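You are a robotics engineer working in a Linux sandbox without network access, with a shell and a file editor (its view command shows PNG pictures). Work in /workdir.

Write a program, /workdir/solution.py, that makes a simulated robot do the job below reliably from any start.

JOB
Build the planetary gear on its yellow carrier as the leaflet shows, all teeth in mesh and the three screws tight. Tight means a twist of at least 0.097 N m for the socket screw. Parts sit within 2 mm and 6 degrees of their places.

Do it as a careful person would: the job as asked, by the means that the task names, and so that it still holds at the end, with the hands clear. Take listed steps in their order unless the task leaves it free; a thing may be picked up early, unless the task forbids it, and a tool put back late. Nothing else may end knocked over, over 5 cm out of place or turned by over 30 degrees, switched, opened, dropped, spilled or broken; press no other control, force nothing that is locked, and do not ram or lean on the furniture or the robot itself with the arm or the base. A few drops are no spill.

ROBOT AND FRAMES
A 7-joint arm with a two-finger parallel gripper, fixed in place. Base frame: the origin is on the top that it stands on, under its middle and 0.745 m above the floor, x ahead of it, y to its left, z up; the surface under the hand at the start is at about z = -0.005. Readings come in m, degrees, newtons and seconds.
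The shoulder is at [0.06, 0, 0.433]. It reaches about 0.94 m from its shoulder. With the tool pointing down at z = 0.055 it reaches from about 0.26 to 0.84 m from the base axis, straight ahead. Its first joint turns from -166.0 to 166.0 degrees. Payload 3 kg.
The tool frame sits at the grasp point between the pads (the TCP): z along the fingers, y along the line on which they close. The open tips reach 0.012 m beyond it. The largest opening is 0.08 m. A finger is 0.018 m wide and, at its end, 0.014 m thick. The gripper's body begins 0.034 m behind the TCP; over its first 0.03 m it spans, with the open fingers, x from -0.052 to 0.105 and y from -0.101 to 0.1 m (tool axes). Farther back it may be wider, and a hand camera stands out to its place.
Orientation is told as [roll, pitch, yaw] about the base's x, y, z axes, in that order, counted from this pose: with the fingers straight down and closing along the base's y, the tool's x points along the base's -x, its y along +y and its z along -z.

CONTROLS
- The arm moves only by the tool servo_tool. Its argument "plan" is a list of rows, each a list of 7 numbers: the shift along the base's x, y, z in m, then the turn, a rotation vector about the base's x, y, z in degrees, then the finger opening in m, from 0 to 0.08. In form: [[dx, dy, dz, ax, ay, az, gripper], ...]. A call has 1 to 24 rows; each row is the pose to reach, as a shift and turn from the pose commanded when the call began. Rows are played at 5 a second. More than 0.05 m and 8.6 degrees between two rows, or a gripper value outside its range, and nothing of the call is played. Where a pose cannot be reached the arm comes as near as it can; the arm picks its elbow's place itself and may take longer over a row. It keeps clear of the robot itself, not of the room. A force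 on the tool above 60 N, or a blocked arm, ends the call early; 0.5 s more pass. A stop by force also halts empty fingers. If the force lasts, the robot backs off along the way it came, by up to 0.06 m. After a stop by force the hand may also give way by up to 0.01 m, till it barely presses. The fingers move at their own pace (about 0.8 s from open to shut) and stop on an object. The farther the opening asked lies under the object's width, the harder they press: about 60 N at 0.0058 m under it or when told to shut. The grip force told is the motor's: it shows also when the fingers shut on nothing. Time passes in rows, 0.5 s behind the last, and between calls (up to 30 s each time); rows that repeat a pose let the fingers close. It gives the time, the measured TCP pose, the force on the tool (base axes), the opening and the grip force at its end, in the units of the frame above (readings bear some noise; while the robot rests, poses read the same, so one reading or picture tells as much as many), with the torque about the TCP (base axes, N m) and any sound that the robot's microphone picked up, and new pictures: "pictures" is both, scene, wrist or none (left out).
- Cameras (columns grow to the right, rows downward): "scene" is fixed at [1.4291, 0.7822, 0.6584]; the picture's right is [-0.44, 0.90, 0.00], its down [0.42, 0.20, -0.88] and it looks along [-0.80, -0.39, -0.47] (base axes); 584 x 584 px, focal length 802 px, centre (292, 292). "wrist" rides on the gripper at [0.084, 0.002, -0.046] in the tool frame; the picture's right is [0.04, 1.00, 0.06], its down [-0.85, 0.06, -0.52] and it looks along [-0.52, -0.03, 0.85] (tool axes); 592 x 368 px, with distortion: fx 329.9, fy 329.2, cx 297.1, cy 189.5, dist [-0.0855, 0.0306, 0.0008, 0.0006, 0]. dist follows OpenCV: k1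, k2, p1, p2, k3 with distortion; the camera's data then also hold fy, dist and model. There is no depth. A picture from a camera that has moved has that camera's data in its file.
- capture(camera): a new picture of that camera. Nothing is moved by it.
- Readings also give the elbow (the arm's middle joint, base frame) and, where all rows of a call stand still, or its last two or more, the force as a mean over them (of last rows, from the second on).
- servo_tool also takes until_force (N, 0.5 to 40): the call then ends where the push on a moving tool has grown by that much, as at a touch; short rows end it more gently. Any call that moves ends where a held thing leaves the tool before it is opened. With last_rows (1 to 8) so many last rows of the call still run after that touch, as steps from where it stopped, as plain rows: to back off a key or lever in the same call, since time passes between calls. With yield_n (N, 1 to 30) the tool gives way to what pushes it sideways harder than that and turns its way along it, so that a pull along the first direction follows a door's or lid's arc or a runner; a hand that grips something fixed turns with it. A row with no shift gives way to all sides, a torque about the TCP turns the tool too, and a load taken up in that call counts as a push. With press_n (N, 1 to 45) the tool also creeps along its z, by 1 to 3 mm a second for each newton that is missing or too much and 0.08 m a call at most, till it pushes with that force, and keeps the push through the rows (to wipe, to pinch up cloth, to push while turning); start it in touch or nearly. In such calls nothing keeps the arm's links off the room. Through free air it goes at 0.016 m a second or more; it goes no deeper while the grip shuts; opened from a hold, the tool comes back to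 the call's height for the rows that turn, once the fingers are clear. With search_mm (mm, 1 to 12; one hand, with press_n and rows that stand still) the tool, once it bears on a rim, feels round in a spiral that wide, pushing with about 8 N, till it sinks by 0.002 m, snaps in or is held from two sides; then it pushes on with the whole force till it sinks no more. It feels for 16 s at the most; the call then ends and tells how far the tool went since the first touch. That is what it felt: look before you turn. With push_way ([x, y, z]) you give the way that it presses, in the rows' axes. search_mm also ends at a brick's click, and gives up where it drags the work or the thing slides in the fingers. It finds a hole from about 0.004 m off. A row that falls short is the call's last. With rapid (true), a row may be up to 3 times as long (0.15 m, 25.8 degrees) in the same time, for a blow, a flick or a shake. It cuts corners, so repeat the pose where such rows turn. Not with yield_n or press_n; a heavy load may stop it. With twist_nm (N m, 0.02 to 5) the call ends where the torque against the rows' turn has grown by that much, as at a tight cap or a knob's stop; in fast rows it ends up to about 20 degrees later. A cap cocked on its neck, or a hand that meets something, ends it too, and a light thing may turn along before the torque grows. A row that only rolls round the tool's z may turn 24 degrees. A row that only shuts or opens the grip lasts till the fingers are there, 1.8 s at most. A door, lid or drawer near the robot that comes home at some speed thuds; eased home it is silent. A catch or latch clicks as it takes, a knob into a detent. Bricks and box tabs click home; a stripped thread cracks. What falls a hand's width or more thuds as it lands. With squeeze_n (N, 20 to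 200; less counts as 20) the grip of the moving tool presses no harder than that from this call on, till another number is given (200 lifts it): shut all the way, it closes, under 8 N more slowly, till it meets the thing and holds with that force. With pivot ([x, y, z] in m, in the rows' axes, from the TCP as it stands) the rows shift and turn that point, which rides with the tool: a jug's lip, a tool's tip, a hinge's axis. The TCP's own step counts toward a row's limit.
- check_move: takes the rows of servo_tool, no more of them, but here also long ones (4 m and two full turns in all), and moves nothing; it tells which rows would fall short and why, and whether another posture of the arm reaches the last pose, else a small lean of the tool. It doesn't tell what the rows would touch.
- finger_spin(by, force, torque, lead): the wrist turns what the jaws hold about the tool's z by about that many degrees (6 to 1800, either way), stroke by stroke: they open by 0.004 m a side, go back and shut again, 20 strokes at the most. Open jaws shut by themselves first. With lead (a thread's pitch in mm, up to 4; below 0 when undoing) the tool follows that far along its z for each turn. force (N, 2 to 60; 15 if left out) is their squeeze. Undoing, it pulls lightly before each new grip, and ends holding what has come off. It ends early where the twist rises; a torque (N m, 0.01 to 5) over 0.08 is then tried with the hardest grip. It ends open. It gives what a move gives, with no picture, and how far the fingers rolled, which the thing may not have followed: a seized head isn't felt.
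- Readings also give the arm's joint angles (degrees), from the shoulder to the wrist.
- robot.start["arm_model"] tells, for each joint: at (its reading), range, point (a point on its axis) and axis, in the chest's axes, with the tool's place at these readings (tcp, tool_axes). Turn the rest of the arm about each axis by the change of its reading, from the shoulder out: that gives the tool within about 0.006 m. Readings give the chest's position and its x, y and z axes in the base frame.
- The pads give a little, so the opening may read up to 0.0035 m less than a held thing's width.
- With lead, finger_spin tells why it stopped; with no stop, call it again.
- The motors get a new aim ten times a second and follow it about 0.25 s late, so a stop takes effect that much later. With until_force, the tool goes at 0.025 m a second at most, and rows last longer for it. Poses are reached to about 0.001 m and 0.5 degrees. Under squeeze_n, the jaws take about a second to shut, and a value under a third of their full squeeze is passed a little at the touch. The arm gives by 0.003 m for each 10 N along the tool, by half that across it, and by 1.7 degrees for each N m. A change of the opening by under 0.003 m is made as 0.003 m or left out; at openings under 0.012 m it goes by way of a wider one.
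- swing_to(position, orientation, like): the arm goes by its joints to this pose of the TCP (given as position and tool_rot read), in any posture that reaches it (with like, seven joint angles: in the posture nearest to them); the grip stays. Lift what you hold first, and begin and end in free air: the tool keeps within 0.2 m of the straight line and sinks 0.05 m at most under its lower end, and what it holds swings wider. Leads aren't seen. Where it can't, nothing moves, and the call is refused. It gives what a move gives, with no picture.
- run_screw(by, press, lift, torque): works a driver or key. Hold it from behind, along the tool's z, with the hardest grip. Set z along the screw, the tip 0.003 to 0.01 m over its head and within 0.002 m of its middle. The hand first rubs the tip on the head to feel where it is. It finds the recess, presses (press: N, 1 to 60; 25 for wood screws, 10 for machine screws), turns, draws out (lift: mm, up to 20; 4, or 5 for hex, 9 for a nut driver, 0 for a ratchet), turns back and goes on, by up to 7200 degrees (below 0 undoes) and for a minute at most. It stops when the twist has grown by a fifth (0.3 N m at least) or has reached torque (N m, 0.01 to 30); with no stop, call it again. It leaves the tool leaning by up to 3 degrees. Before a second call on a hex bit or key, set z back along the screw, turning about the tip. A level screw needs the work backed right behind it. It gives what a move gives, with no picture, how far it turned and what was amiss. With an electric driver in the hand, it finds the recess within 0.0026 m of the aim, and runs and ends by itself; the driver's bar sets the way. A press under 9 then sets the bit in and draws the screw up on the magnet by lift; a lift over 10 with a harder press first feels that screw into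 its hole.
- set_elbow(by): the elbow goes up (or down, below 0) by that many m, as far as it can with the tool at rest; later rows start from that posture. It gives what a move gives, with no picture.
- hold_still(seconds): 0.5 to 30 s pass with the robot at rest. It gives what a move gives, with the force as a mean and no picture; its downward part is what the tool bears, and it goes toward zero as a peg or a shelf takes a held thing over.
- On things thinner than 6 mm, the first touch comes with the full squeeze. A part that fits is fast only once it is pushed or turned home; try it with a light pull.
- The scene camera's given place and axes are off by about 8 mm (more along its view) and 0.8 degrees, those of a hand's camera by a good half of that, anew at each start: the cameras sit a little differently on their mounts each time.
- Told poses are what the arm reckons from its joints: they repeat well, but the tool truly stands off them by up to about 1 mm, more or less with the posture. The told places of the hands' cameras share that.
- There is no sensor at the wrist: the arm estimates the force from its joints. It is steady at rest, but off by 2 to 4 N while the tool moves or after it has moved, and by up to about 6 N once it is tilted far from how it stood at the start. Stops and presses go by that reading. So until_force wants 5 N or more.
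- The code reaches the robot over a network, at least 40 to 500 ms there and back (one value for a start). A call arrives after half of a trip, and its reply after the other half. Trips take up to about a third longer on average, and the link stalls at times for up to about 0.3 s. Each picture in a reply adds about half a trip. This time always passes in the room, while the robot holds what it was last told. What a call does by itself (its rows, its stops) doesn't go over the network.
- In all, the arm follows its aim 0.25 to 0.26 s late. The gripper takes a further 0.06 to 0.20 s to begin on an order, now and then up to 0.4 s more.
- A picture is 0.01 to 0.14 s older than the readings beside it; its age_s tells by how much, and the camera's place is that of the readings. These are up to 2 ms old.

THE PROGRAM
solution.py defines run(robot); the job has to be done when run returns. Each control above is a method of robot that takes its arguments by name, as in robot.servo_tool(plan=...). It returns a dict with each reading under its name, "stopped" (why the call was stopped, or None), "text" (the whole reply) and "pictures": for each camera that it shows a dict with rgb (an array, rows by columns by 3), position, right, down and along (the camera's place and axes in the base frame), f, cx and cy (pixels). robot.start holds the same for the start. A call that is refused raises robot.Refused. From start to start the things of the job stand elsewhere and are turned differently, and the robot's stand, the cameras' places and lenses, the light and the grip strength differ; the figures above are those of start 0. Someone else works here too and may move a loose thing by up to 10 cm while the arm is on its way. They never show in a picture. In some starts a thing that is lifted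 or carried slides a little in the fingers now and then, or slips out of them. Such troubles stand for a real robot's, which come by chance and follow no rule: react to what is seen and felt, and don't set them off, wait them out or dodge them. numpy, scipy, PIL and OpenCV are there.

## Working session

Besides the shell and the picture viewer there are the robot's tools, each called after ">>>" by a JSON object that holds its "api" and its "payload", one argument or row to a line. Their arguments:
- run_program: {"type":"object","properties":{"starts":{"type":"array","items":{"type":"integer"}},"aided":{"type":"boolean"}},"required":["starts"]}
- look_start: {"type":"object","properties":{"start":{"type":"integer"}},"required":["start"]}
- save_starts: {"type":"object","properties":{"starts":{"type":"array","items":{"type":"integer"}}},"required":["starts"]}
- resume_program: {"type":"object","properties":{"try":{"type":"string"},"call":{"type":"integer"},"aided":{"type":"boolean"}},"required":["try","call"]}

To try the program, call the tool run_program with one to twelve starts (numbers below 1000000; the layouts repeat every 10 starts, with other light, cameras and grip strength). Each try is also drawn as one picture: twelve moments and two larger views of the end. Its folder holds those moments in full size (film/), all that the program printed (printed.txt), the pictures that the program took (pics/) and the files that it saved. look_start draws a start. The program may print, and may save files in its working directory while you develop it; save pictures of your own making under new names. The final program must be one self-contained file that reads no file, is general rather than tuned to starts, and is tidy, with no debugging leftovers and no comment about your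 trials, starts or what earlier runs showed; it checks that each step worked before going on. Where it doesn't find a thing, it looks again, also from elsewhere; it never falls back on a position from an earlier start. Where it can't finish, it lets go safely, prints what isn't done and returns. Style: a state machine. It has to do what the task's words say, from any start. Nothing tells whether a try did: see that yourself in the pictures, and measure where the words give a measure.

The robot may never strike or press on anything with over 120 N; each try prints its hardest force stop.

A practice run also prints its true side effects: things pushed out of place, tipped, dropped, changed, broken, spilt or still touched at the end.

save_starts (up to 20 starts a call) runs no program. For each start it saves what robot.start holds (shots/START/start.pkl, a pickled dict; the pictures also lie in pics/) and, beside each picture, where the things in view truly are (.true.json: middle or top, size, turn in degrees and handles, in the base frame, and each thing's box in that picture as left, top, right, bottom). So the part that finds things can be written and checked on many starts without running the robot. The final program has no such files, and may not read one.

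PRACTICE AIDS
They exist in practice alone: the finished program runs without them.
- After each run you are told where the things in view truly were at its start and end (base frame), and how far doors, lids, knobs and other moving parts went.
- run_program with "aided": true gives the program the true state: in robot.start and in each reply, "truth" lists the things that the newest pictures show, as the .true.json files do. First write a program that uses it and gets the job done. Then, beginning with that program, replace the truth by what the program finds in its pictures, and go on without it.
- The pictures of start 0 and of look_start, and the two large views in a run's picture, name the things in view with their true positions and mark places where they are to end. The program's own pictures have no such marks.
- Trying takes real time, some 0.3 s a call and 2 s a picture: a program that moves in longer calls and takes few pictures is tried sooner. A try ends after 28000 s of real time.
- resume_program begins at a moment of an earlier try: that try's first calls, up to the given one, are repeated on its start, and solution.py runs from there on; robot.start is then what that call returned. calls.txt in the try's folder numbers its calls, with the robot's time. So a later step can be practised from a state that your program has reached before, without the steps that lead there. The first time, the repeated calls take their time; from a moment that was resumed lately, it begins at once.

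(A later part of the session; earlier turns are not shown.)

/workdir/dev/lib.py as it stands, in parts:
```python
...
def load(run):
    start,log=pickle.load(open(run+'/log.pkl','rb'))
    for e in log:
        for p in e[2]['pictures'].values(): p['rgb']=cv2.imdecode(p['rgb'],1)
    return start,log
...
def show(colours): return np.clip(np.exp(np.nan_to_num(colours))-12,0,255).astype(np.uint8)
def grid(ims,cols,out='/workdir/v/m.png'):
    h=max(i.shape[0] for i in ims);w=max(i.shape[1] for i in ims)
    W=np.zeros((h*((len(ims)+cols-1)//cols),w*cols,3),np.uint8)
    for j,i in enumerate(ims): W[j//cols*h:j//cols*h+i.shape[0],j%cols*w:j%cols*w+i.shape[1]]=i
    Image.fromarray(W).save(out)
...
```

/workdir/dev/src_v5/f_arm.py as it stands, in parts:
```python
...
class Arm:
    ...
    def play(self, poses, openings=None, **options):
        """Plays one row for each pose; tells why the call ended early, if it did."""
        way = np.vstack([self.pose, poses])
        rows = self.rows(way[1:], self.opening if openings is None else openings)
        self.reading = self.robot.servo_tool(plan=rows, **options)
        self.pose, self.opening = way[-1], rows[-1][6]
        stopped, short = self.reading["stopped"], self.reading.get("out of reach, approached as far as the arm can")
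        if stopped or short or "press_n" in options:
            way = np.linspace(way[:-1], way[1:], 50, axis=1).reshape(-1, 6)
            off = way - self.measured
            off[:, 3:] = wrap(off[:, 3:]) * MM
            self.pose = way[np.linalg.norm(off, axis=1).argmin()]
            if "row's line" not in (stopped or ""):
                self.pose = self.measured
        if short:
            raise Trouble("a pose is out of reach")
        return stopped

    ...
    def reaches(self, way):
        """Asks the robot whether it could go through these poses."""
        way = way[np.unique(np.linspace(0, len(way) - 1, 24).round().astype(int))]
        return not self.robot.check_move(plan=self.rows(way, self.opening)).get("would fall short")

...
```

View /workdir/runs/060_start108/film.png

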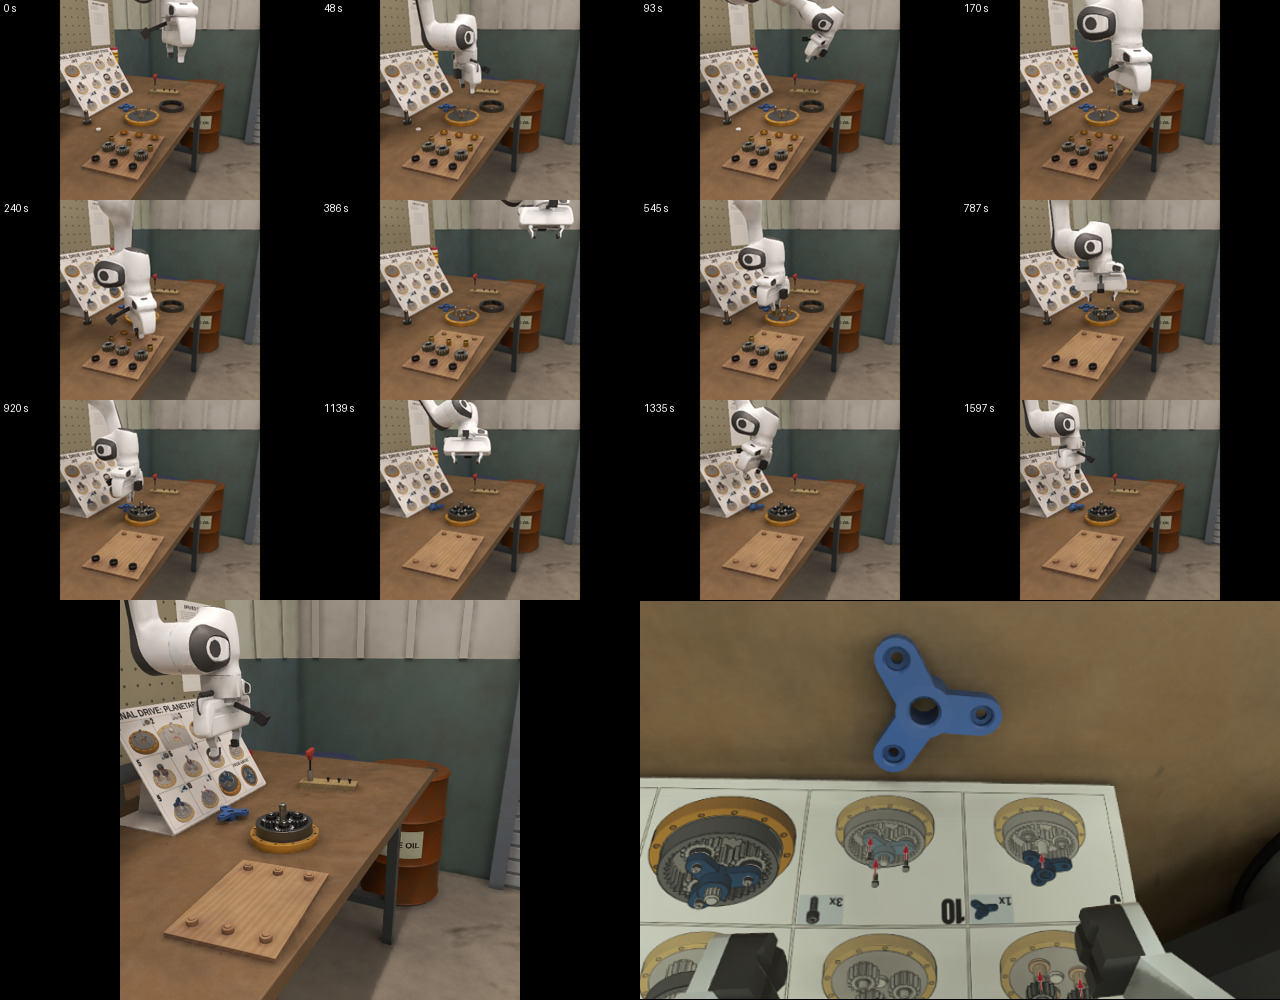

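```bash
cd /workdir && cat > dev/rp.py <<'EOF'
# rp.py run n1 n2 ... : montage of saved wrist pictures
import sys,cv2,numpy as np,glob
run=sys.argv[1]; ims=[]
for n in sys.argv[2:]:
    im=cv2.imread(f'/workdir/runs/{run}/pics/{int(n):03d}_wrist.png'); cv2.putText(im,n,(5,20),0,0.7,(0,255,255),2); ims.append(im)
cols=2 if len(ims)<=6 else 3
while len(ims)%cols: ims.append(ims[0]*0)
W=np.vstack([np.hstack(ims[i:i+cols]) for i in range(0,len(ims),cols)])
if cols==3: W=cv2.resize(W,None,fx=.75,fy=.75,interpolation=cv2.INTER_AREA)
cv2.imwrite('/workdir/v/m.png',W)
EOF
ls runs/060_start102/pics | grep png | sed -n 105,140p | tr '\n' ' '; awk '$1>=516 && $1<=570' runs/060_start102/calls.txt | sed 's/ s / /;s/servo_tool/S/;s/check_move/c/' | tr '\n' ';'
```

```text
616_wrist.png 619_wrist.png 622_wrist.png 625_wrist.png 628_wrist.png 631_wrist.png 634_wrist.png 637_wrist.png 640_wrist.png 644_wrist.png 647_wrist.png 650_wrist.png 653_wrist.png 656_wrist.png 662_wrist.png 665_wrist.png 668_wrist.png 671_wrist.png 674_wrist.png 677_wrist.png 680_wrist.png 684_wrist.png 687_wrist.png 690_wrist.png 693_wrist.png 696_wrist.png 699_wrist.png 702_wrist.png 705_wrist.png 711_wrist.png 714_wrist.png 717_wrist.png 720_wrist.png 724_wrist.png 727_wrist.png 730_wrist.png 516 819.5 capture;517 822.5 S;518 822.6 c;519 824.0 S;520 828.3 S;521 830.0 S;522 830.1 c;523 831.3 S;524 833.0 S;525 835.0 set_elbow;526 835.1 c;527 835.2 c;528 835.2 c;529 835.3 c;530 835.4 c;531 835.4 c;532 835.5 c;533 835.6 c;534 835.6 c;535 835.7 c;536 835.8 c;537 835.9 c;538 835.9 c;539 836.0 c;540 836.1 c;541 836.1 c;542 836.2 c;543 839.0 S;544 844.6 swing_to;545 844.6 c;546 847.0 S;547 847.0 capture;548 847.1 c;549 848.5 S;550 848.6 capture;551 850.5 S;552 850.6 c;553 855.6 S;554 858.7 S;555 860.9 S;556 863.1 S;557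 864.8 S;558 864.9 c;559 866.6 S;560 868.1 S;561 868.2 c;562 869.6 S;563 871.4 S;564 871.5 c;565 873.4 S;566 873.5 capture;567 873.7 c;568 876.0 S;569 876.1 capture;570 876.2 c;
```

```bash
cd /workdir && cat src/e_parts.py src/e_side.py
```

```text
# ---------------------------------------------------------------------------- the loose parts

RED, BLUE, DARK, COOL = (1, 0, 0), (0, 0, 1), (-1, 0, 0), (-1, 0, 1)
LIGHTER, DARKER = (0.5, 0.5, 0.5), (-0.5, -0.5, -0.5)
BRASSY = ((1, 0, 0), (1, 0, -1))
GREY = (-0.3, 0.22)
ALL, FAR, NEAR = 0, 1, -1


@dataclass(frozen=True)
class Kind:
    """A kind of part. Lengths are nominal, in mm; depths count down from its top.

    A cue (mix, a, b, enough) says that a mix of colours is stronger on circle a than on circle b
    or, with no mix, that they differ. A circle is a radius, or a radius and a depth.
    An edge (radius, depth, mix, side) is a circle where the mix rises outward.
    """
    name: str
    count: int
    radius: float
    height: float
    foot: float  # how high above the bench it is laid out
    seat: float  # how high above the carrier's face its foot belongs
    entry: float  # the height at which its foot first meets the work
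    grip: tuple  # the width between the pads, how deep the tips go, and the opening to press on its top
    warmth: tuple  # the range of red over blue on the first circle of its cues
    cues: tuple
    edges: tuple
    teeth: tuple = (0, 0, 0)  # their number, and the circle on which they show
    profile: tuple = ()  # circles along a part that can topple, from its top to its foot
    tint: tuple = ()  # the mix by which its side stands out from the bench

    @property
    def central(self):
        return self.count == 1

    @property
    def lean(self):
        """How far from upright its axis is when it lies."""
        return np.degrees(np.arctan2(self.height - self.profile[2][1], self.radius - self.profile[-1][0]))

    def lying_axes(self, turns):
        return heading(turns) * np.sin(np.radians(self.lean)) + UP * np.cos(np.radians(self.lean))


BUTTON = Kind(
    "thrust button", 1, radius=10, height=8, foot=0, seat=-4, entry=0, grip=(20, 5, 0), warmth=GREY,
    cues=((BLUE, 8, 13, 0.5), (BLUE, 3, 19, 0.45)),
    edges=((9.9, 0.7, DARKER, ALL),))
WASHER = Kind(
    "thrust washer", 3, radius=15, height=4, foot=18, seat=0, entry=36, grip=(30, 4.5, 18), warmth=(0.3, 3),
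    cues=((BRASSY, 9, 5.2, 0.3), (BRASSY, 13, 5.2, 0.3), (None, 13, 17, 0.3)),
    edges=((14.7, 0.7, None, ALL), (6.9, 0.7, RED, ALL)))
BEARING = Kind(
    "needle bearing", 3, radius=9, height=20, foot=9, seat=4, entry=36, grip=(18, 12, 14.5), warmth=(0.35, 3),
    cues=((RED, 7.6, 4, 0.7), (None, 7.8, 11, 0.2)),
    edges=((6.6, 0.2, RED, ALL),),
    profile=((9, 2), (9, 6), (9, 10), (9, 14), (9, 18)), tint=(-1.2, 2.6, -1.8))
PLANET = Kind(
    "planet gear", 3, radius=21, height=20, foot=9, seat=4, entry=36, grip=(41.5, 11, 24), warmth=GREY,
    cues=((BLUE, 12.5, 7.5, 0.8), (BLUE, 14.5, 23, 0.5)),
    edges=((10.5, 0, LIGHTER, ALL), (9.4, 1.2, LIGHTER, ALL)), teeth=(15, 17.5, 0.5))
SUN = Kind(
    "sun gear", 1, radius=17.5, height=62.5, foot=0, seat=4, entry=24, grip=(16, 20, 0), warmth=GREY,
    cues=((COOL, 4, (26, 42.5), 0.15), (COOL, (11, 42.5), (22, 42.5), 0.15), (None, (11, 42.5), (19, 42.5), 0.3)),
    edges=((6.05, 0, None, ALL), (8, 2, None, ALL)), teeth=(12, 13.8, 43))
RING = Kind(
    "ring gear", 1, radius=62.7, height=24, foot=0, seat=0, entry=24, grip=(12, 19, 0), warmth=GREY,
    cues=((COOL, 59, 70, 0.2), (COOL, 59, 45, 0.2), (BLUE, 59, 50, 0.3)),
    edges=((62.1, 0, (0.6, 0, -1), ALL),), teeth=(42, 53.8, 0.5))
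COLLAR = Kind(
    "spacer collar", 3, radius=12, height=8, foot=18, seat=24, entry=36, grip=(24, 7, 16), warmth=GREY,
    cues=((DARK, 9, 18, 0.4), (COOL, 9, 18, 0.25), (COOL, 9, 1.5, 0.2)),
    edges=((12, 0.7, (1, 0, -0.5), FAR), (12, 7.3, (1, 0, -0.5), NEAR)))
KEEPER = Kind(
    "keeper plate", 1, radius=46, height=22, foot=0, seat=33, entry=66.5, grip=(32, 11, 21), warmth=(-3, -0.4),
    cues=((BLUE, 12, 6, 0.5), (COOL, 12, (52, 13), 0.4)),
    edges=((8.35, 0, BLUE, ALL),), teeth=(3, 34, 13.2))
SCREW = Kind(
    "socket screw", 3, radius=5, height=22, foot=9.5, seat=31.7, entry=41.8, grip=(10, 5.3, 0), warmth=(-0.3, 0.45),
    cues=((COOL, 3, 8, 0.12), (COOL, 3, 14, 0.12), (DARK, (1, 9), (9, 9), 0.3), (DARK, (1, 9), (16, 9), 0.3)),
    edges=((5, 0.4, LIGHTER, FAR), (5, 5.9, LIGHTER, NEAR)),
    profile=((5, 1.5), (5, 3), (5, 4.5), (3, 8.5), (3, 12), (3, 16), (3, 20.5)), tint=((-0.85, 0, 0), (-1.7, 0, 1.4)))
ORDER = (BUTTON, WASHER, BEARING, PLANET, SUN, RING, COLLAR, KEEPER, SCREW)


@dataclass(eq=False)
class Part:
    kind: Kind
    top: np.ndarray
    unit: float  # the true length of a nominal mm
    turn: float = 0.0  # the bearing of a tooth or arm, or of the top of a part that lies
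    doubt: float = 2 * MM  # about its height
    lies: bool = False

    def on_axis(self, depth):
        return self.top - (self.kind.lying_axes(self.turn) if self.lies else UP) * depth * self.unit

    def righted(self, pose):
        """From a pose that holds the part as it is, the one that holds it upright with its top in place."""
        tilt = -self.kind.lean * np.sign(heading(pose[3]) @ heading(self.turn)) if self.lies else 0
        offset = Rotation.from_rotvec(heading(pose[3] + 90) * tilt, degrees=True).apply(pose[:3] - self.top)
        return np.append(self.top + offset, pose[3:] + (0, tilt, 0))

    def skin(self, pose):
        """Points round the part, and below it where it may slide to, in the axes of the tool that holds it."""
        kind, pose = self.kind, self.righted(pose)
        rim = self.top + spokes(12) * kind.radius * self.unit - pose[:3]
        return np.vstack([rim, rim - UP * (kind.height + kind.grip[1]) * self.unit]) @ tool_axes(pose)

    def shape(self):
        kind, top, unit = self.kind, self.top, self.unit
        if self.lies:
            return [Post(self.on_axis(depth) + UP * radius * unit, radius * unit) for radius, depth in kind.profile]
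        if kind is SUN:
            return [Post(top, 8 * unit), Post(top - UP * 42.5 * unit, kind.radius * unit)]
        if kind is KEEPER:
            return [Post(top, 16 * unit), Post(top - UP * 13.2 * unit, kind.radius * unit)]
        return [Post(top, kind.radius * unit, 50 * unit if kind is RING else -1.0)]


def likeness(view, kind, unit, tops):
    """How much each place looks like the top of such a part, from 0 to 1."""
    alive = np.arange(len(tops))

    def ring(circle):
        radius, depth = np.append(circle, 0)[:2]
        return view.colours(tops[alive] + (spokes(12)[:, None] * radius - UP * depth) * unit)

    def mean(values):
        return np.nansum(values, axis=0) / np.maximum(np.isfinite(values).sum(axis=0), 8)

    warmth = -mean(ring(kind.cues[0][1]) @ COOL)
    score = np.clip(1 + np.minimum(warmth - kind.warmth[0], kind.warmth[1] - warmth) / 0.25, 0, 1)
    for mix, first, second, enough in kind.cues:
        alive = np.flatnonzero(score > 0.1)
        score[alive] *= mean(np.clip(mixed(ring(first) - ring(second), mix) / enough, -0.5, 1))
    return score * (score > 0.1)


def search(views, kind, unit, centre, reach):
    """Likely tops of such parts on the level of a point, as (score, point), the best first."""
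    total, weight = 0.0, 0.0
    for view in views:
        plan = Plan(view, centre, reach, 1.25 * MM)
        window = (int(2 * kind.radius * unit / plan.step) + 7,) * 2
        seen = cv2.blur(np.isfinite(plan.colours[..., 0]).astype(np.float32), window)
        spread = cv2.morphologyEx(cv2.patchNaNs(plan.colours), cv2.MORPH_GRADIENT, np.ones(window))
        shown = seen > 0.6
        busy = shown & (np.maximum.reduce(cv2.split(spread)) > 0.4)
        score, worth = np.zeros((2, *seen.shape), np.float32)
        batches = np.array_split(plan.points[busy], busy.sum() // BATCH + 1)
        score[busy] = np.concatenate([likeness(view, kind, unit, tops) for tops in batches])
        sight = view.place - plan.points[shown]
        worth[shown] = seen[shown] ** 4 * (0.4 * sight[:, 2] / (sight ** 2).sum(axis=1)) ** 2
        total, weight = total + worth * cv2.dilate(score, np.ones((3, 3))), weight + worth
    return plan.peaks(cv2.GaussianBlur(total / (weight + 0.1), (0, 0), 0.7), 0.2, kind.radius * unit, 40)


def sharpest_top(views, part, reach):
    """The place near the part's at which its round edges have the most contrast."""
    ticks = np.arange(-reach, reach + 0.1 * MM, 0.5 * MM)
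    heights = np.linspace(-2, 2, 2 * round(2.5 * part.doubt / MM) + 1) * part.doubt
    shifts = np.stack(np.meshgrid(ticks, ticks, heights), axis=-1).reshape(-1, 3)
    score = -0.01 * np.abs(shifts[:, 2] / part.doubt)
    for view in views:
        for radius, depth, mix, side in part.kind.edges:
            ways = spokes(32)[side * spokes(32) @ (part.top - view.place) >= 0, None]
            rim = part.top + shifts + (ways * radius - UP * depth) * part.unit
            change = mixed(view.colours(rim + ways * 0.7 * MM) - view.colours(rim - ways * 0.7 * MM), mix)
            score = score + np.tanh(np.nan_to_num(change) / 0.5).mean(axis=0)
    return part.top + shifts[score.argmax()]


def fit_edges(views, part, top, slack):
    """The top that suits the edge points near a guess, and the least share of a circle that agrees in a view.

    The arm reckons a little differently in each posture, so the first view may give way sideways to the second.
    """
    parallax = views[0].to_height(top, 1.0) - views[1].to_height(top, 1.0)
    traces = []
    for view, give in zip(views, (heading(bearing(parallax) + 90), 0)):
        for radius, depth, mix, side in part.kind.edges:
            centre = top - UP * depth * part.unit
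            points = trace_circle(view, centre, radius * part.unit, slack, mix, 72)
            away = np.cos(np.radians(bearing(points - centre) - bearing(points - view.place)))
            traces.append((view, give, points[side * away >= 0], radius * part.unit, depth * part.unit))

    def misses(values):
        return [apart(view.to_height(points, values[2] - depth) + give * values[4], values) - radius - values[3]
                for view, give, points, radius, depth in traces]

    def robust_misses(values):
        off = np.concatenate(misses(values)) / (0.2 * MM)
        doubts = [2 * (values[2] - part.top[2]) / part.doubt, values[3] / (0.04 * MM), values[4] / (0.25 * MM)]
        return np.append(np.sign(off) * np.sqrt(np.log1p(off ** 2)), doubts)

    fit = least_squares(robust_misses, np.append(top, (0, 0)), x_scale=MM)
    hits = np.reshape([(np.abs(miss) < 0.35 * MM).sum() for miss in misses(fit.x)], (len(views), -1))
    return fit.x[:3], hits.sum(axis=1).min() / 72


def measure(views, part, reach):
    """The part where its round edges lie in two close views, or None if it is not there."""
    kind, unit, top = part.kind, part.unit, sharpest_top(views, part, reach)
    for slack in (1.5 * MM, 1.3 * MM):
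        top, support = fit_edges(views, part, top, slack)
    alike = max(likeness(view, kind, unit, top[None])[0] for view in views)
    turn, clarity = (arm_bearing if kind is KEEPER else tooth_bearing)(views, kind, unit, top)
    NOTE("measure", kind.name, top, "moved", (top - part.top) / MM, "alike", round(alike, 2), "support", round(support, 2), round(turn, 1), round(clarity, 2))
    known = clarity > 0.3 if kind.teeth[0] else alike * support > 0.22
    if support < 0.35 or not known or abs(top[2] - part.top[2]) > 2.5 * part.doubt:
        return None
    return replace(part, top=top, turn=turn)


def arm_bearing(views, kind, unit, top):
    """The bearing of one of the keeper's screw holes, and how clearly the three show, from 0 to 1."""
    _, radius, depth = kind.teeth
    angles = np.arange(0, 120, 0.2)
    holes = top - UP * depth * unit + heading(angles + [[0], [120], [240]]) * radius * unit
    inner, outer = (holes + spokes(16)[:, None, None] * size * unit for size in (2.9, 4.5))
    contrast = np.concatenate([(view.colours(outer) - view.colours(inner))[..., 2] for view in views])
    score = ndimage.gaussian_filter1d(np.nan_to_num(contrast).mean(axis=(0, 1)), 3, mode="wrap")
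    return angles[score.argmax()], min(score.max() / 0.5, 1)


def tooth_bearing(views, kind, unit, top):
    """The bearing of one tooth, and how clearly the teeth show, from 0 to 1."""
    count, radius, depth = kind.teeth
    if not count:
        return 0.0, 1.0
    angles = np.arange(0, 360, 0.5)
    circles = top - UP * depth * unit + heading(angles) * (radius + np.linspace(-1, 1, 5))[:, None, None] * unit
    wave, power = 0, 1e-9
    for view in views:
        shade = view.colours(circles).mean(axis=0) @ BLUE
        seen = np.isfinite(shade)
        shade = np.nan_to_num(shade)
        trend, cover = ndimage.uniform_filter1d([shade, seen], len(angles) // count, mode="wrap")
        ripple = (shade - trend) * (cover > 0.999)
        wave, power = wave + ripple @ np.exp(1j * count * np.radians(angles)), power + np.abs(ripple).sum()
    return np.angle(wave, deg=True) / count, abs(wave) / power


# ---------------------------------------------------------------------------- parts that have toppled

CLEAR_OUTLINE = 0.42


def outline_match(view, part, guesses, margin):
    """How clearly the outline of a lying part shows, from 0 to 1. A guess is its middle and its bearing."""
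    kind, unit = part.kind, part.unit
    axes = kind.lying_axes(guesses[:, 3])
    tops = guesses[:, :3] + axes * kind.height / 2 * unit
    sight = (part.top - view.place) / np.linalg.norm(part.top - view.place)
    across = np.cross(axes, sight)
    across /= np.linalg.norm(across, axis=1, keepdims=True)
    bulge = np.cross(across, axes) * np.sign(axes @ sight)[:, None]

    def contrast(rims, outward):
        step = outward * max(margin, 2 * view.grain(part.top))
        change = mixed(view.colours(np.array(rims) - step) - view.colours(np.array(rims) + step), kind.tint)
        return np.maximum(np.tanh(np.nan_to_num(change) / 0.5).mean(axis=0), 0)

    sides = [contrast([tops + (side * across * radius - axes * depth) * unit for radius, depth in kind.profile],
                      side * across) for side in (1, -1)]
    ends = [contrast([tops + ((y * across - end * x * bulge) * radius - axes * depth) * unit
                      for x, y, _ in heading([-30, 0, 30])], end * np.cross(sight, across))
            for end, radius, depth in ((1, kind.radius, 0), (-1, kind.profile[-1][0], kind.height))]
    return (np.prod(sides, axis=0) ** 2 * np.prod(ends, axis=0)) ** (1 / 6)


def fit_outline(views, part, reach):
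    """The lying part near a guess whose outline shows best, as (score, part). One view of several may miss it."""
    ticks, middle = np.arange(-reach, reach + MM, 2 * MM), part.on_axis(part.kind.height / 2)
    guesses = np.append(middle, 0) + list(product(ticks, ticks, [0], range(0, 360, 15)))
    steps = np.array(list(product((0, -1, 1), repeat=4))) * (0.4, 0.4, 0.6, 2 / MM)
    for margin in np.array([2.5, 2.5, 2, 2, 1.5, 1.5, 1, 1, 0.5, 0.5, 0.3, 0.3]) * MM:
        matches = np.sort([outline_match(view, part, guesses, margin) for view in views], axis=0)
        score = matches[-max(2, len(views) - 1):].mean(axis=0) - ((guesses[:, 2] - middle[2]) / (8 * MM)) ** 2
        best = guesses[np.argsort(-score)[:6]]
        guesses = np.vstack(np.vstack([best, best[0] + (0, 0, 0, 180)])[:, None] + steps * margin)
    top = best[0, :3] + part.kind.lying_axes(best[0, 3]) * part.kind.height / 2 * part.unit
    return score.max(), replace(part, top=top, turn=best[0, 3])


def measure_lying(views, part, reach):
    """The lying part where its outline shows in two close views, or None if it is not there."""
    score, found = fit_outline(views, part, reach)
    NOTE("lying", part.kind.name, found.top, "moved", (found.top - part.top) / MM, found.turn, round(score, 2))
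    return found if score > CLEAR_OUTLINE else None


def search_lying(views, kind, unit, centre, reach):
    """Blots of the tint of such parts on the level of a point, each as (score, part) fitted to the nearest views."""
    blot = replace(kind, radius=kind.height / 2, warmth=(-3, 3), cues=((kind.tint, 2, 18, 0.8),))
    for _, middle in search(views, blot, unit, centre, reach):
        showing = [view for view in views if np.isfinite(view.colours(middle + spokes(8) * 0.02)).all()]
        showing.sort(key=lambda view: view.grain(middle))
        guess = Part(kind, middle + kind.lying_axes(0.0) * kind.height / 2 * unit, unit, lies=True)
        if showing:
            yield fit_outline(showing[:4], guess, 8 * MM)
```

```bash
cd /workdir && python3 dev/rp.py 060_start102 489 501 516 547 550 566
```

```text
[ WARN:0@0.007] global loadsave.cpp:275 findDecoder imread_('/workdir/runs/060_start102/pics/489_wrist.png'): can't open/read file: check file path/integrity
[ WARN:0@0.007] global loadsave.cpp:275 findDecoder imread_('/workdir/runs/060_start102/pics/501_wrist.png'): can't open/read file: check file path/integrity
[ WARN:0@0.007] global loadsave.cpp:275 findDecoder imread_('/workdir/runs/060_start102/pics/516_wrist.png'): can't open/read file: check file path/integrity
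[ WARN:0@0.007] global loadsave.cpp:275 findDecoder imread_('/workdir/runs/060_start102/pics/547_wrist.png'): can't open/read file: check file path/integrity
[ WARN:0@0.007] global loadsave.cpp:275 findDecoder imread_('/workdir/runs/060_start102/pics/550_wrist.png'): can't open/read file: check file path/integrity
[ WARN:0@0.007] global loadsave.cpp:275 findDecoder imread_('/workdir/runs/060_start102/pics/566_wrist.png'): can't open/read file: check file path/integrity
Traceback (most recent call last):
  File "/workdir/dev/rp.py", line 10, in <module>
    cv2.imwrite('/workdir/v/m.png',W)
    ~~~~~~~~~~~^^^^^^^^^^^^^^^^^^^^^^
cv2.error: OpenCV(4.12.0) :-1: error: (-5:Bad argument) in function 'imwrite'
> Overload resolution failed:
>  - img data type = object is not supported
>  - Expected Ptr<cv::UMat> for argument 'img'
```

View /workdir/v/m.png

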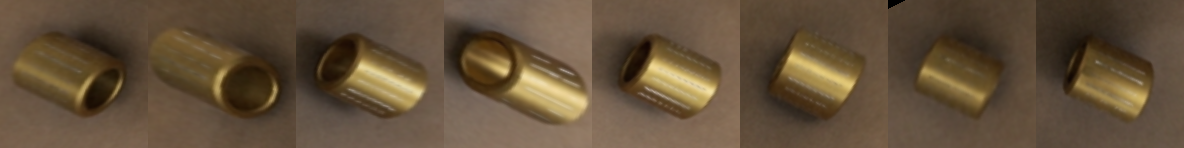

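```bash
cd /workdir; for s in 102 103 108 109; do echo "== $s: $(grep -c capture runs/060_start$s/calls.txt) captures"; ls runs/060_start$s/pics | grep wrist.png | sed 's/_wrist.png//' | sort -n | tr '\n' ' ' | cut -c1-900; echo; done; grep capture runs/060_start102/calls.txt | awk '{printf "%s ",$1}' | cut -c1-500
```

```text
== 102: 219 captures
000 005 009 012 016 019 023 026 030 034 037 040 044 047 051 054 059 062 066 069 072 076 079 083 086 089 093 096 109 120 133 136 155 159 162 166 170 174 178 182 186 189 194 198 201 204 207 210 214 217 230 241 253 256 269 280 293 296 309 319 332 335 347 358 370 373 385 396 408 411 423 439 453 456 469 479 492 495 507 518 530 533 546 562 593 596 613 616 619 622 625 628 631 634 637 640 644 647 650 653 656 662 665 668 671 674 677 680 684 687 690 693 696 699 702 705 711 714 717 720 724 727 730 733 736 739 742 745 748 751 754 761 764 767 770 773 776 779 782 785 788 791 794 798 801 808 812 815 818 821 825 828 831 834 837 840 843 846 850 853 859 862 865 868 871 874 877 880 883 886 889 892 895 899 902 908 911 914 917 920 923 926 929 932 935 938 941 944 948 951 957 960 963 966 969 973 976 979 982 985 988 991 994 998 1001 1007 1010 1013 1016 1019 1022 1025 1028 1031 1034 1037 1040 1043 1046 1049 

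== 103: 236 captures
000 005 009 012 016 019 023 026 030 034 038 041 045 048 052 055 060 063 067 070 074 077 081 084 088 091 095 098 111 121 134 137 150 167 170 182 194 197 209 220 232 235 247 258 270 273 284 295 306 309 320 331 343 346 356 367 379 382 393 404 415 418 430 441 452 455 467 477 489 492 495 498 501 504 515 525 534 537 549 559 588 591 595 598 601 604 607 610 613 616 619 622 625 637 649 661 664 675 678 688 700 703 714 717 727 739 742 753 763 792 795 805 809 820 858 860 862 864 866 868 870 872 874 876 878 880 886 889 900 911 949 951 953 955 957 959 961 963 965 967 969 971 973 975 981 991 994 1000 1004 1007 1010 1013 1017 1020 1023 1029 1032 1038 1042 1045 1048 1052 1056 1059 1062 1068 1071 1077 1081 1084 1087 1090 1094 1097 1100 1107 1110 1116 1120 1123 1126 1129 1133 1136 1139 1145 1148 1154 1158 1161 1164 1167 1171 1175 1178 1184 1187 1193 1197 1200 1203 1206 1210 1213 1216 1224 1227 1234 1238 12

== 108: 203 captures
000 005 010 014 017 021 024 028 032 036 039 042 046 050 053 057 062 066 069 073 076 080 083 087 091 094 107 119 132 135 148 159 171 174 187 199 212 215 227 238 250 253 259 263 266 269 272 275 278 282 285 288 291 294 297 301 304 308 311 322 332 344 347 358 368 380 383 393 404 416 419 430 441 452 455 459 462 473 484 495 498 510 520 532 560 570 581 591 594 606 617 639 642 652 663 674 677 687 698 709 712 722 733 744 747 763 766 769 772 775 779 782 785 788 791 794 800 803 806 809 812 816 819 822 825 828 831 837 840 843 846 849 852 855 858 861 865 868 874 877 880 883 886 889 892 895 898 901 904 916 919 922 925 928 932 935 939 942 945 948 954 957 960 963 966 970 973 977 980 983 986 997 1001 1004 1007 1010 1013 1016 1019 1022 1040 1043 1049 1052 1055 1058 1061 1065 1068 1071 1074 1077 1080 1086 1089 1092 1096 1099 1102 1105 1108 1111 1114 1117 

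== 109: 243 captures
000 006 009 013 016 020 023 027 031 035 038 042 045 049 053 056 060 064 067 071 074 078 081 085 088 092 095 110 114 117 120 124 127 130 134 137 140 144 147 150 153 157 160 163 167 170 181 191 204 207 220 230 242 246 258 274 277 288 300 303 315 329 340 343 354 368 379 383 393 408 411 422 433 436 447 457 469 472 483 494 505 508 520 530 541 544 556 566 579 582 592 603 612 615 626 637 658 661 672 682 694 698 708 711 721 732 736 746 749 759 771 775 778 781 792 802 812 815 826 829 839 875 877 879 881 883 885 887 889 891 893 895 897 899 901 903 910 916 922 945 948 977 980 990 1025 1027 1029 1031 1033 1035 1037 1039 1042 1044 1046 1048 1050 1056 1063 1066 1076 1081 1084 1097 1100 1104 1107 1110 1113 1116 1119 1122 1125 1131 1134 1137 1140 1143 1146 1149 1152 1155 1158 1165 1168 1171 1174 1177 1180 1183 1186 1189 1192 1198 1201 1204 1207 1210 1213 1216 1219 1222 1225 1236 1249 1252 1255 1258 1261

5 8 11 14 17 20 23 26 29 32 35 38 41 44 47 51 54 57 60 63 66 69 72 75 78 81 84 94 104 115 118 135 138 141 144 148 152 155 158 162 165 169 173 176 179 182 185 188 191 203 213 224 227 239 249 261 264 276 286 298 301 312 322 334 337 348 358 370 373 384 399 412 415 427 437 449 452 464 474 486 489 501 516 547 550 566 569 572 575 578 581 584 587 590 593 596 599 602 605 608 614 617 620 623 626 629 632 635 638 641 644 647 650 653 656 662 665 668 671 674 677 680 683 686 689 692 695 698 701 704 710 713 71
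```

```bash
cd /workdir && cat > dev/fin.py <<'EOF'
# offline access to the pictures of a try made with the final build
import glob,json,re,cv2,numpy as np
def shots(run):
    calls=[l.split() for l in open(f'/workdir/runs/{run}/calls.txt') if 'capture' in l]
    files=sorted(glob.glob(f'/workdir/runs/{run}/pics/*_wrist.png'),key=lambda f:int(f.split('/')[-1].split('_')[0]))[1:]
    return {int(c[0]):f for c,f in zip(calls,files)}
def picture(f):
    p=json.load(open(f[:-3]+'json')); p['rgb']=cv2.imread(f)[...,::-1].copy(); return p
if __name__=='__main__':
    import sys
    S=shots(sys.argv[1]); ims=[]
    for n in sys.argv[2:]:
        im=cv2.imread(S[int(n)]); cv2.putText(im,n,(5,20),0,0.7,(0,255,255),2); ims.append(im)
    cols=2 if len(ims)<=6 else 3
    while len(ims)%cols: ims.append(ims[0]*0)
    W=np.vstack([np.hstack(ims[i:i+cols]) for i in range(0,len(ims),cols)])
    if cols==3: W=cv2.resize(W,None,fx=.75,fy=.75,interpolation=cv2.INTER_AREA)
    cv2.imwrite('/workdir/v/m.png',W)
EOF
python3 dev/fin.py 060_start102 489 501 516 547 550 566
```

```text
(no output)
```

View /workdir/v/m.png

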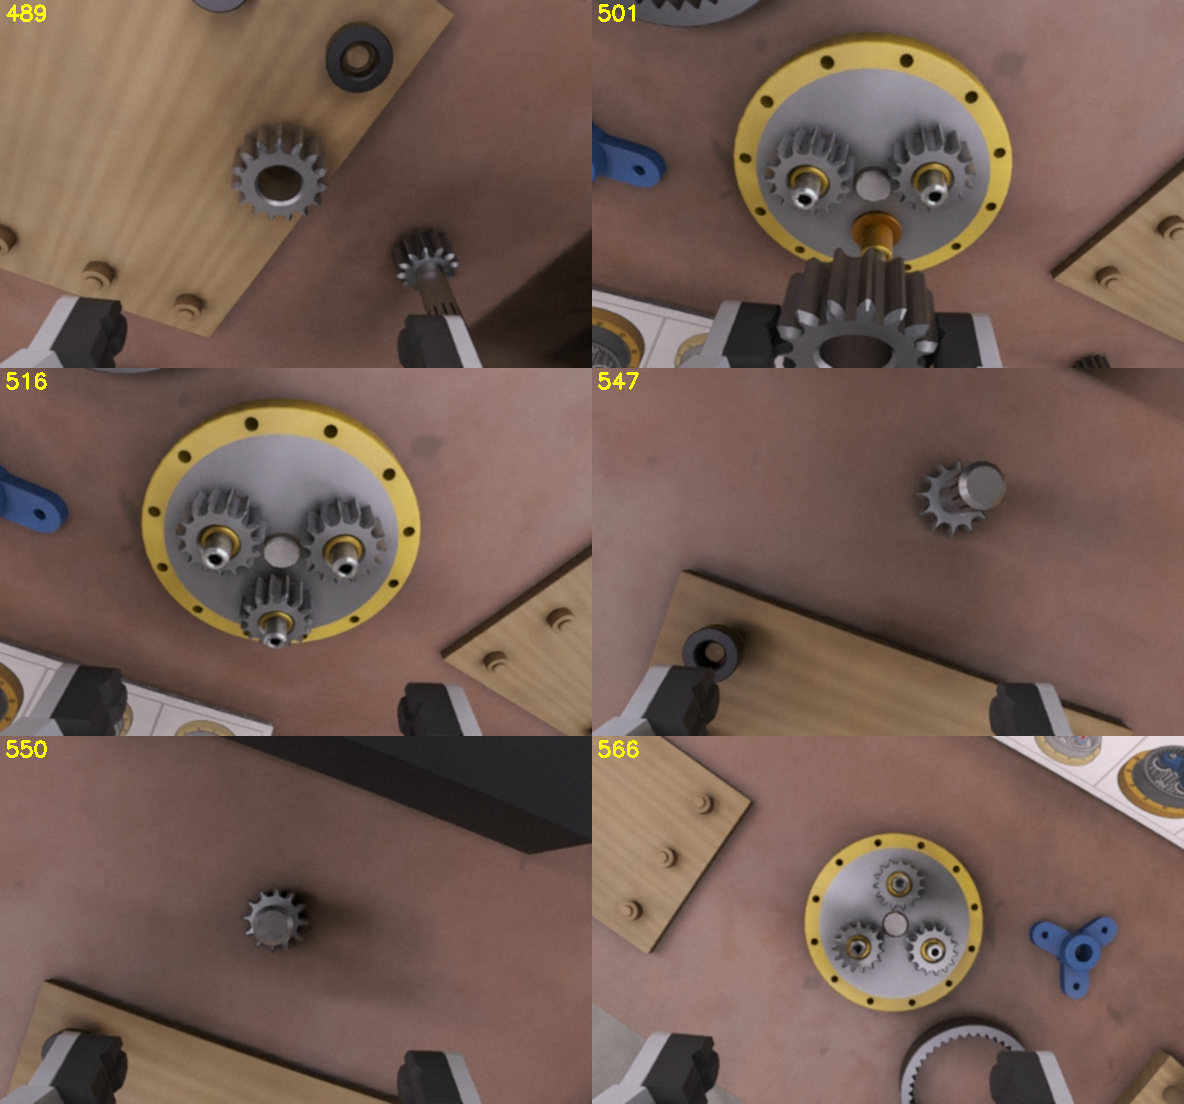

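>>> {"api": "save_starts", "payload": {
  "starts": [102,103,108,109]
}}

```text
shots/102: start.pkl, pics/000_scene.true.json, pics/000_wrist.true.json
shots/103: start.pkl, pics/000_scene.true.json, pics/000_wrist.true.json
shots/108: start.pkl, pics/000_scene.true.json, pics/000_wrist.true.json
shots/109: start.pkl, pics/000_scene.true.json, pics/000_wrist.true.json
```

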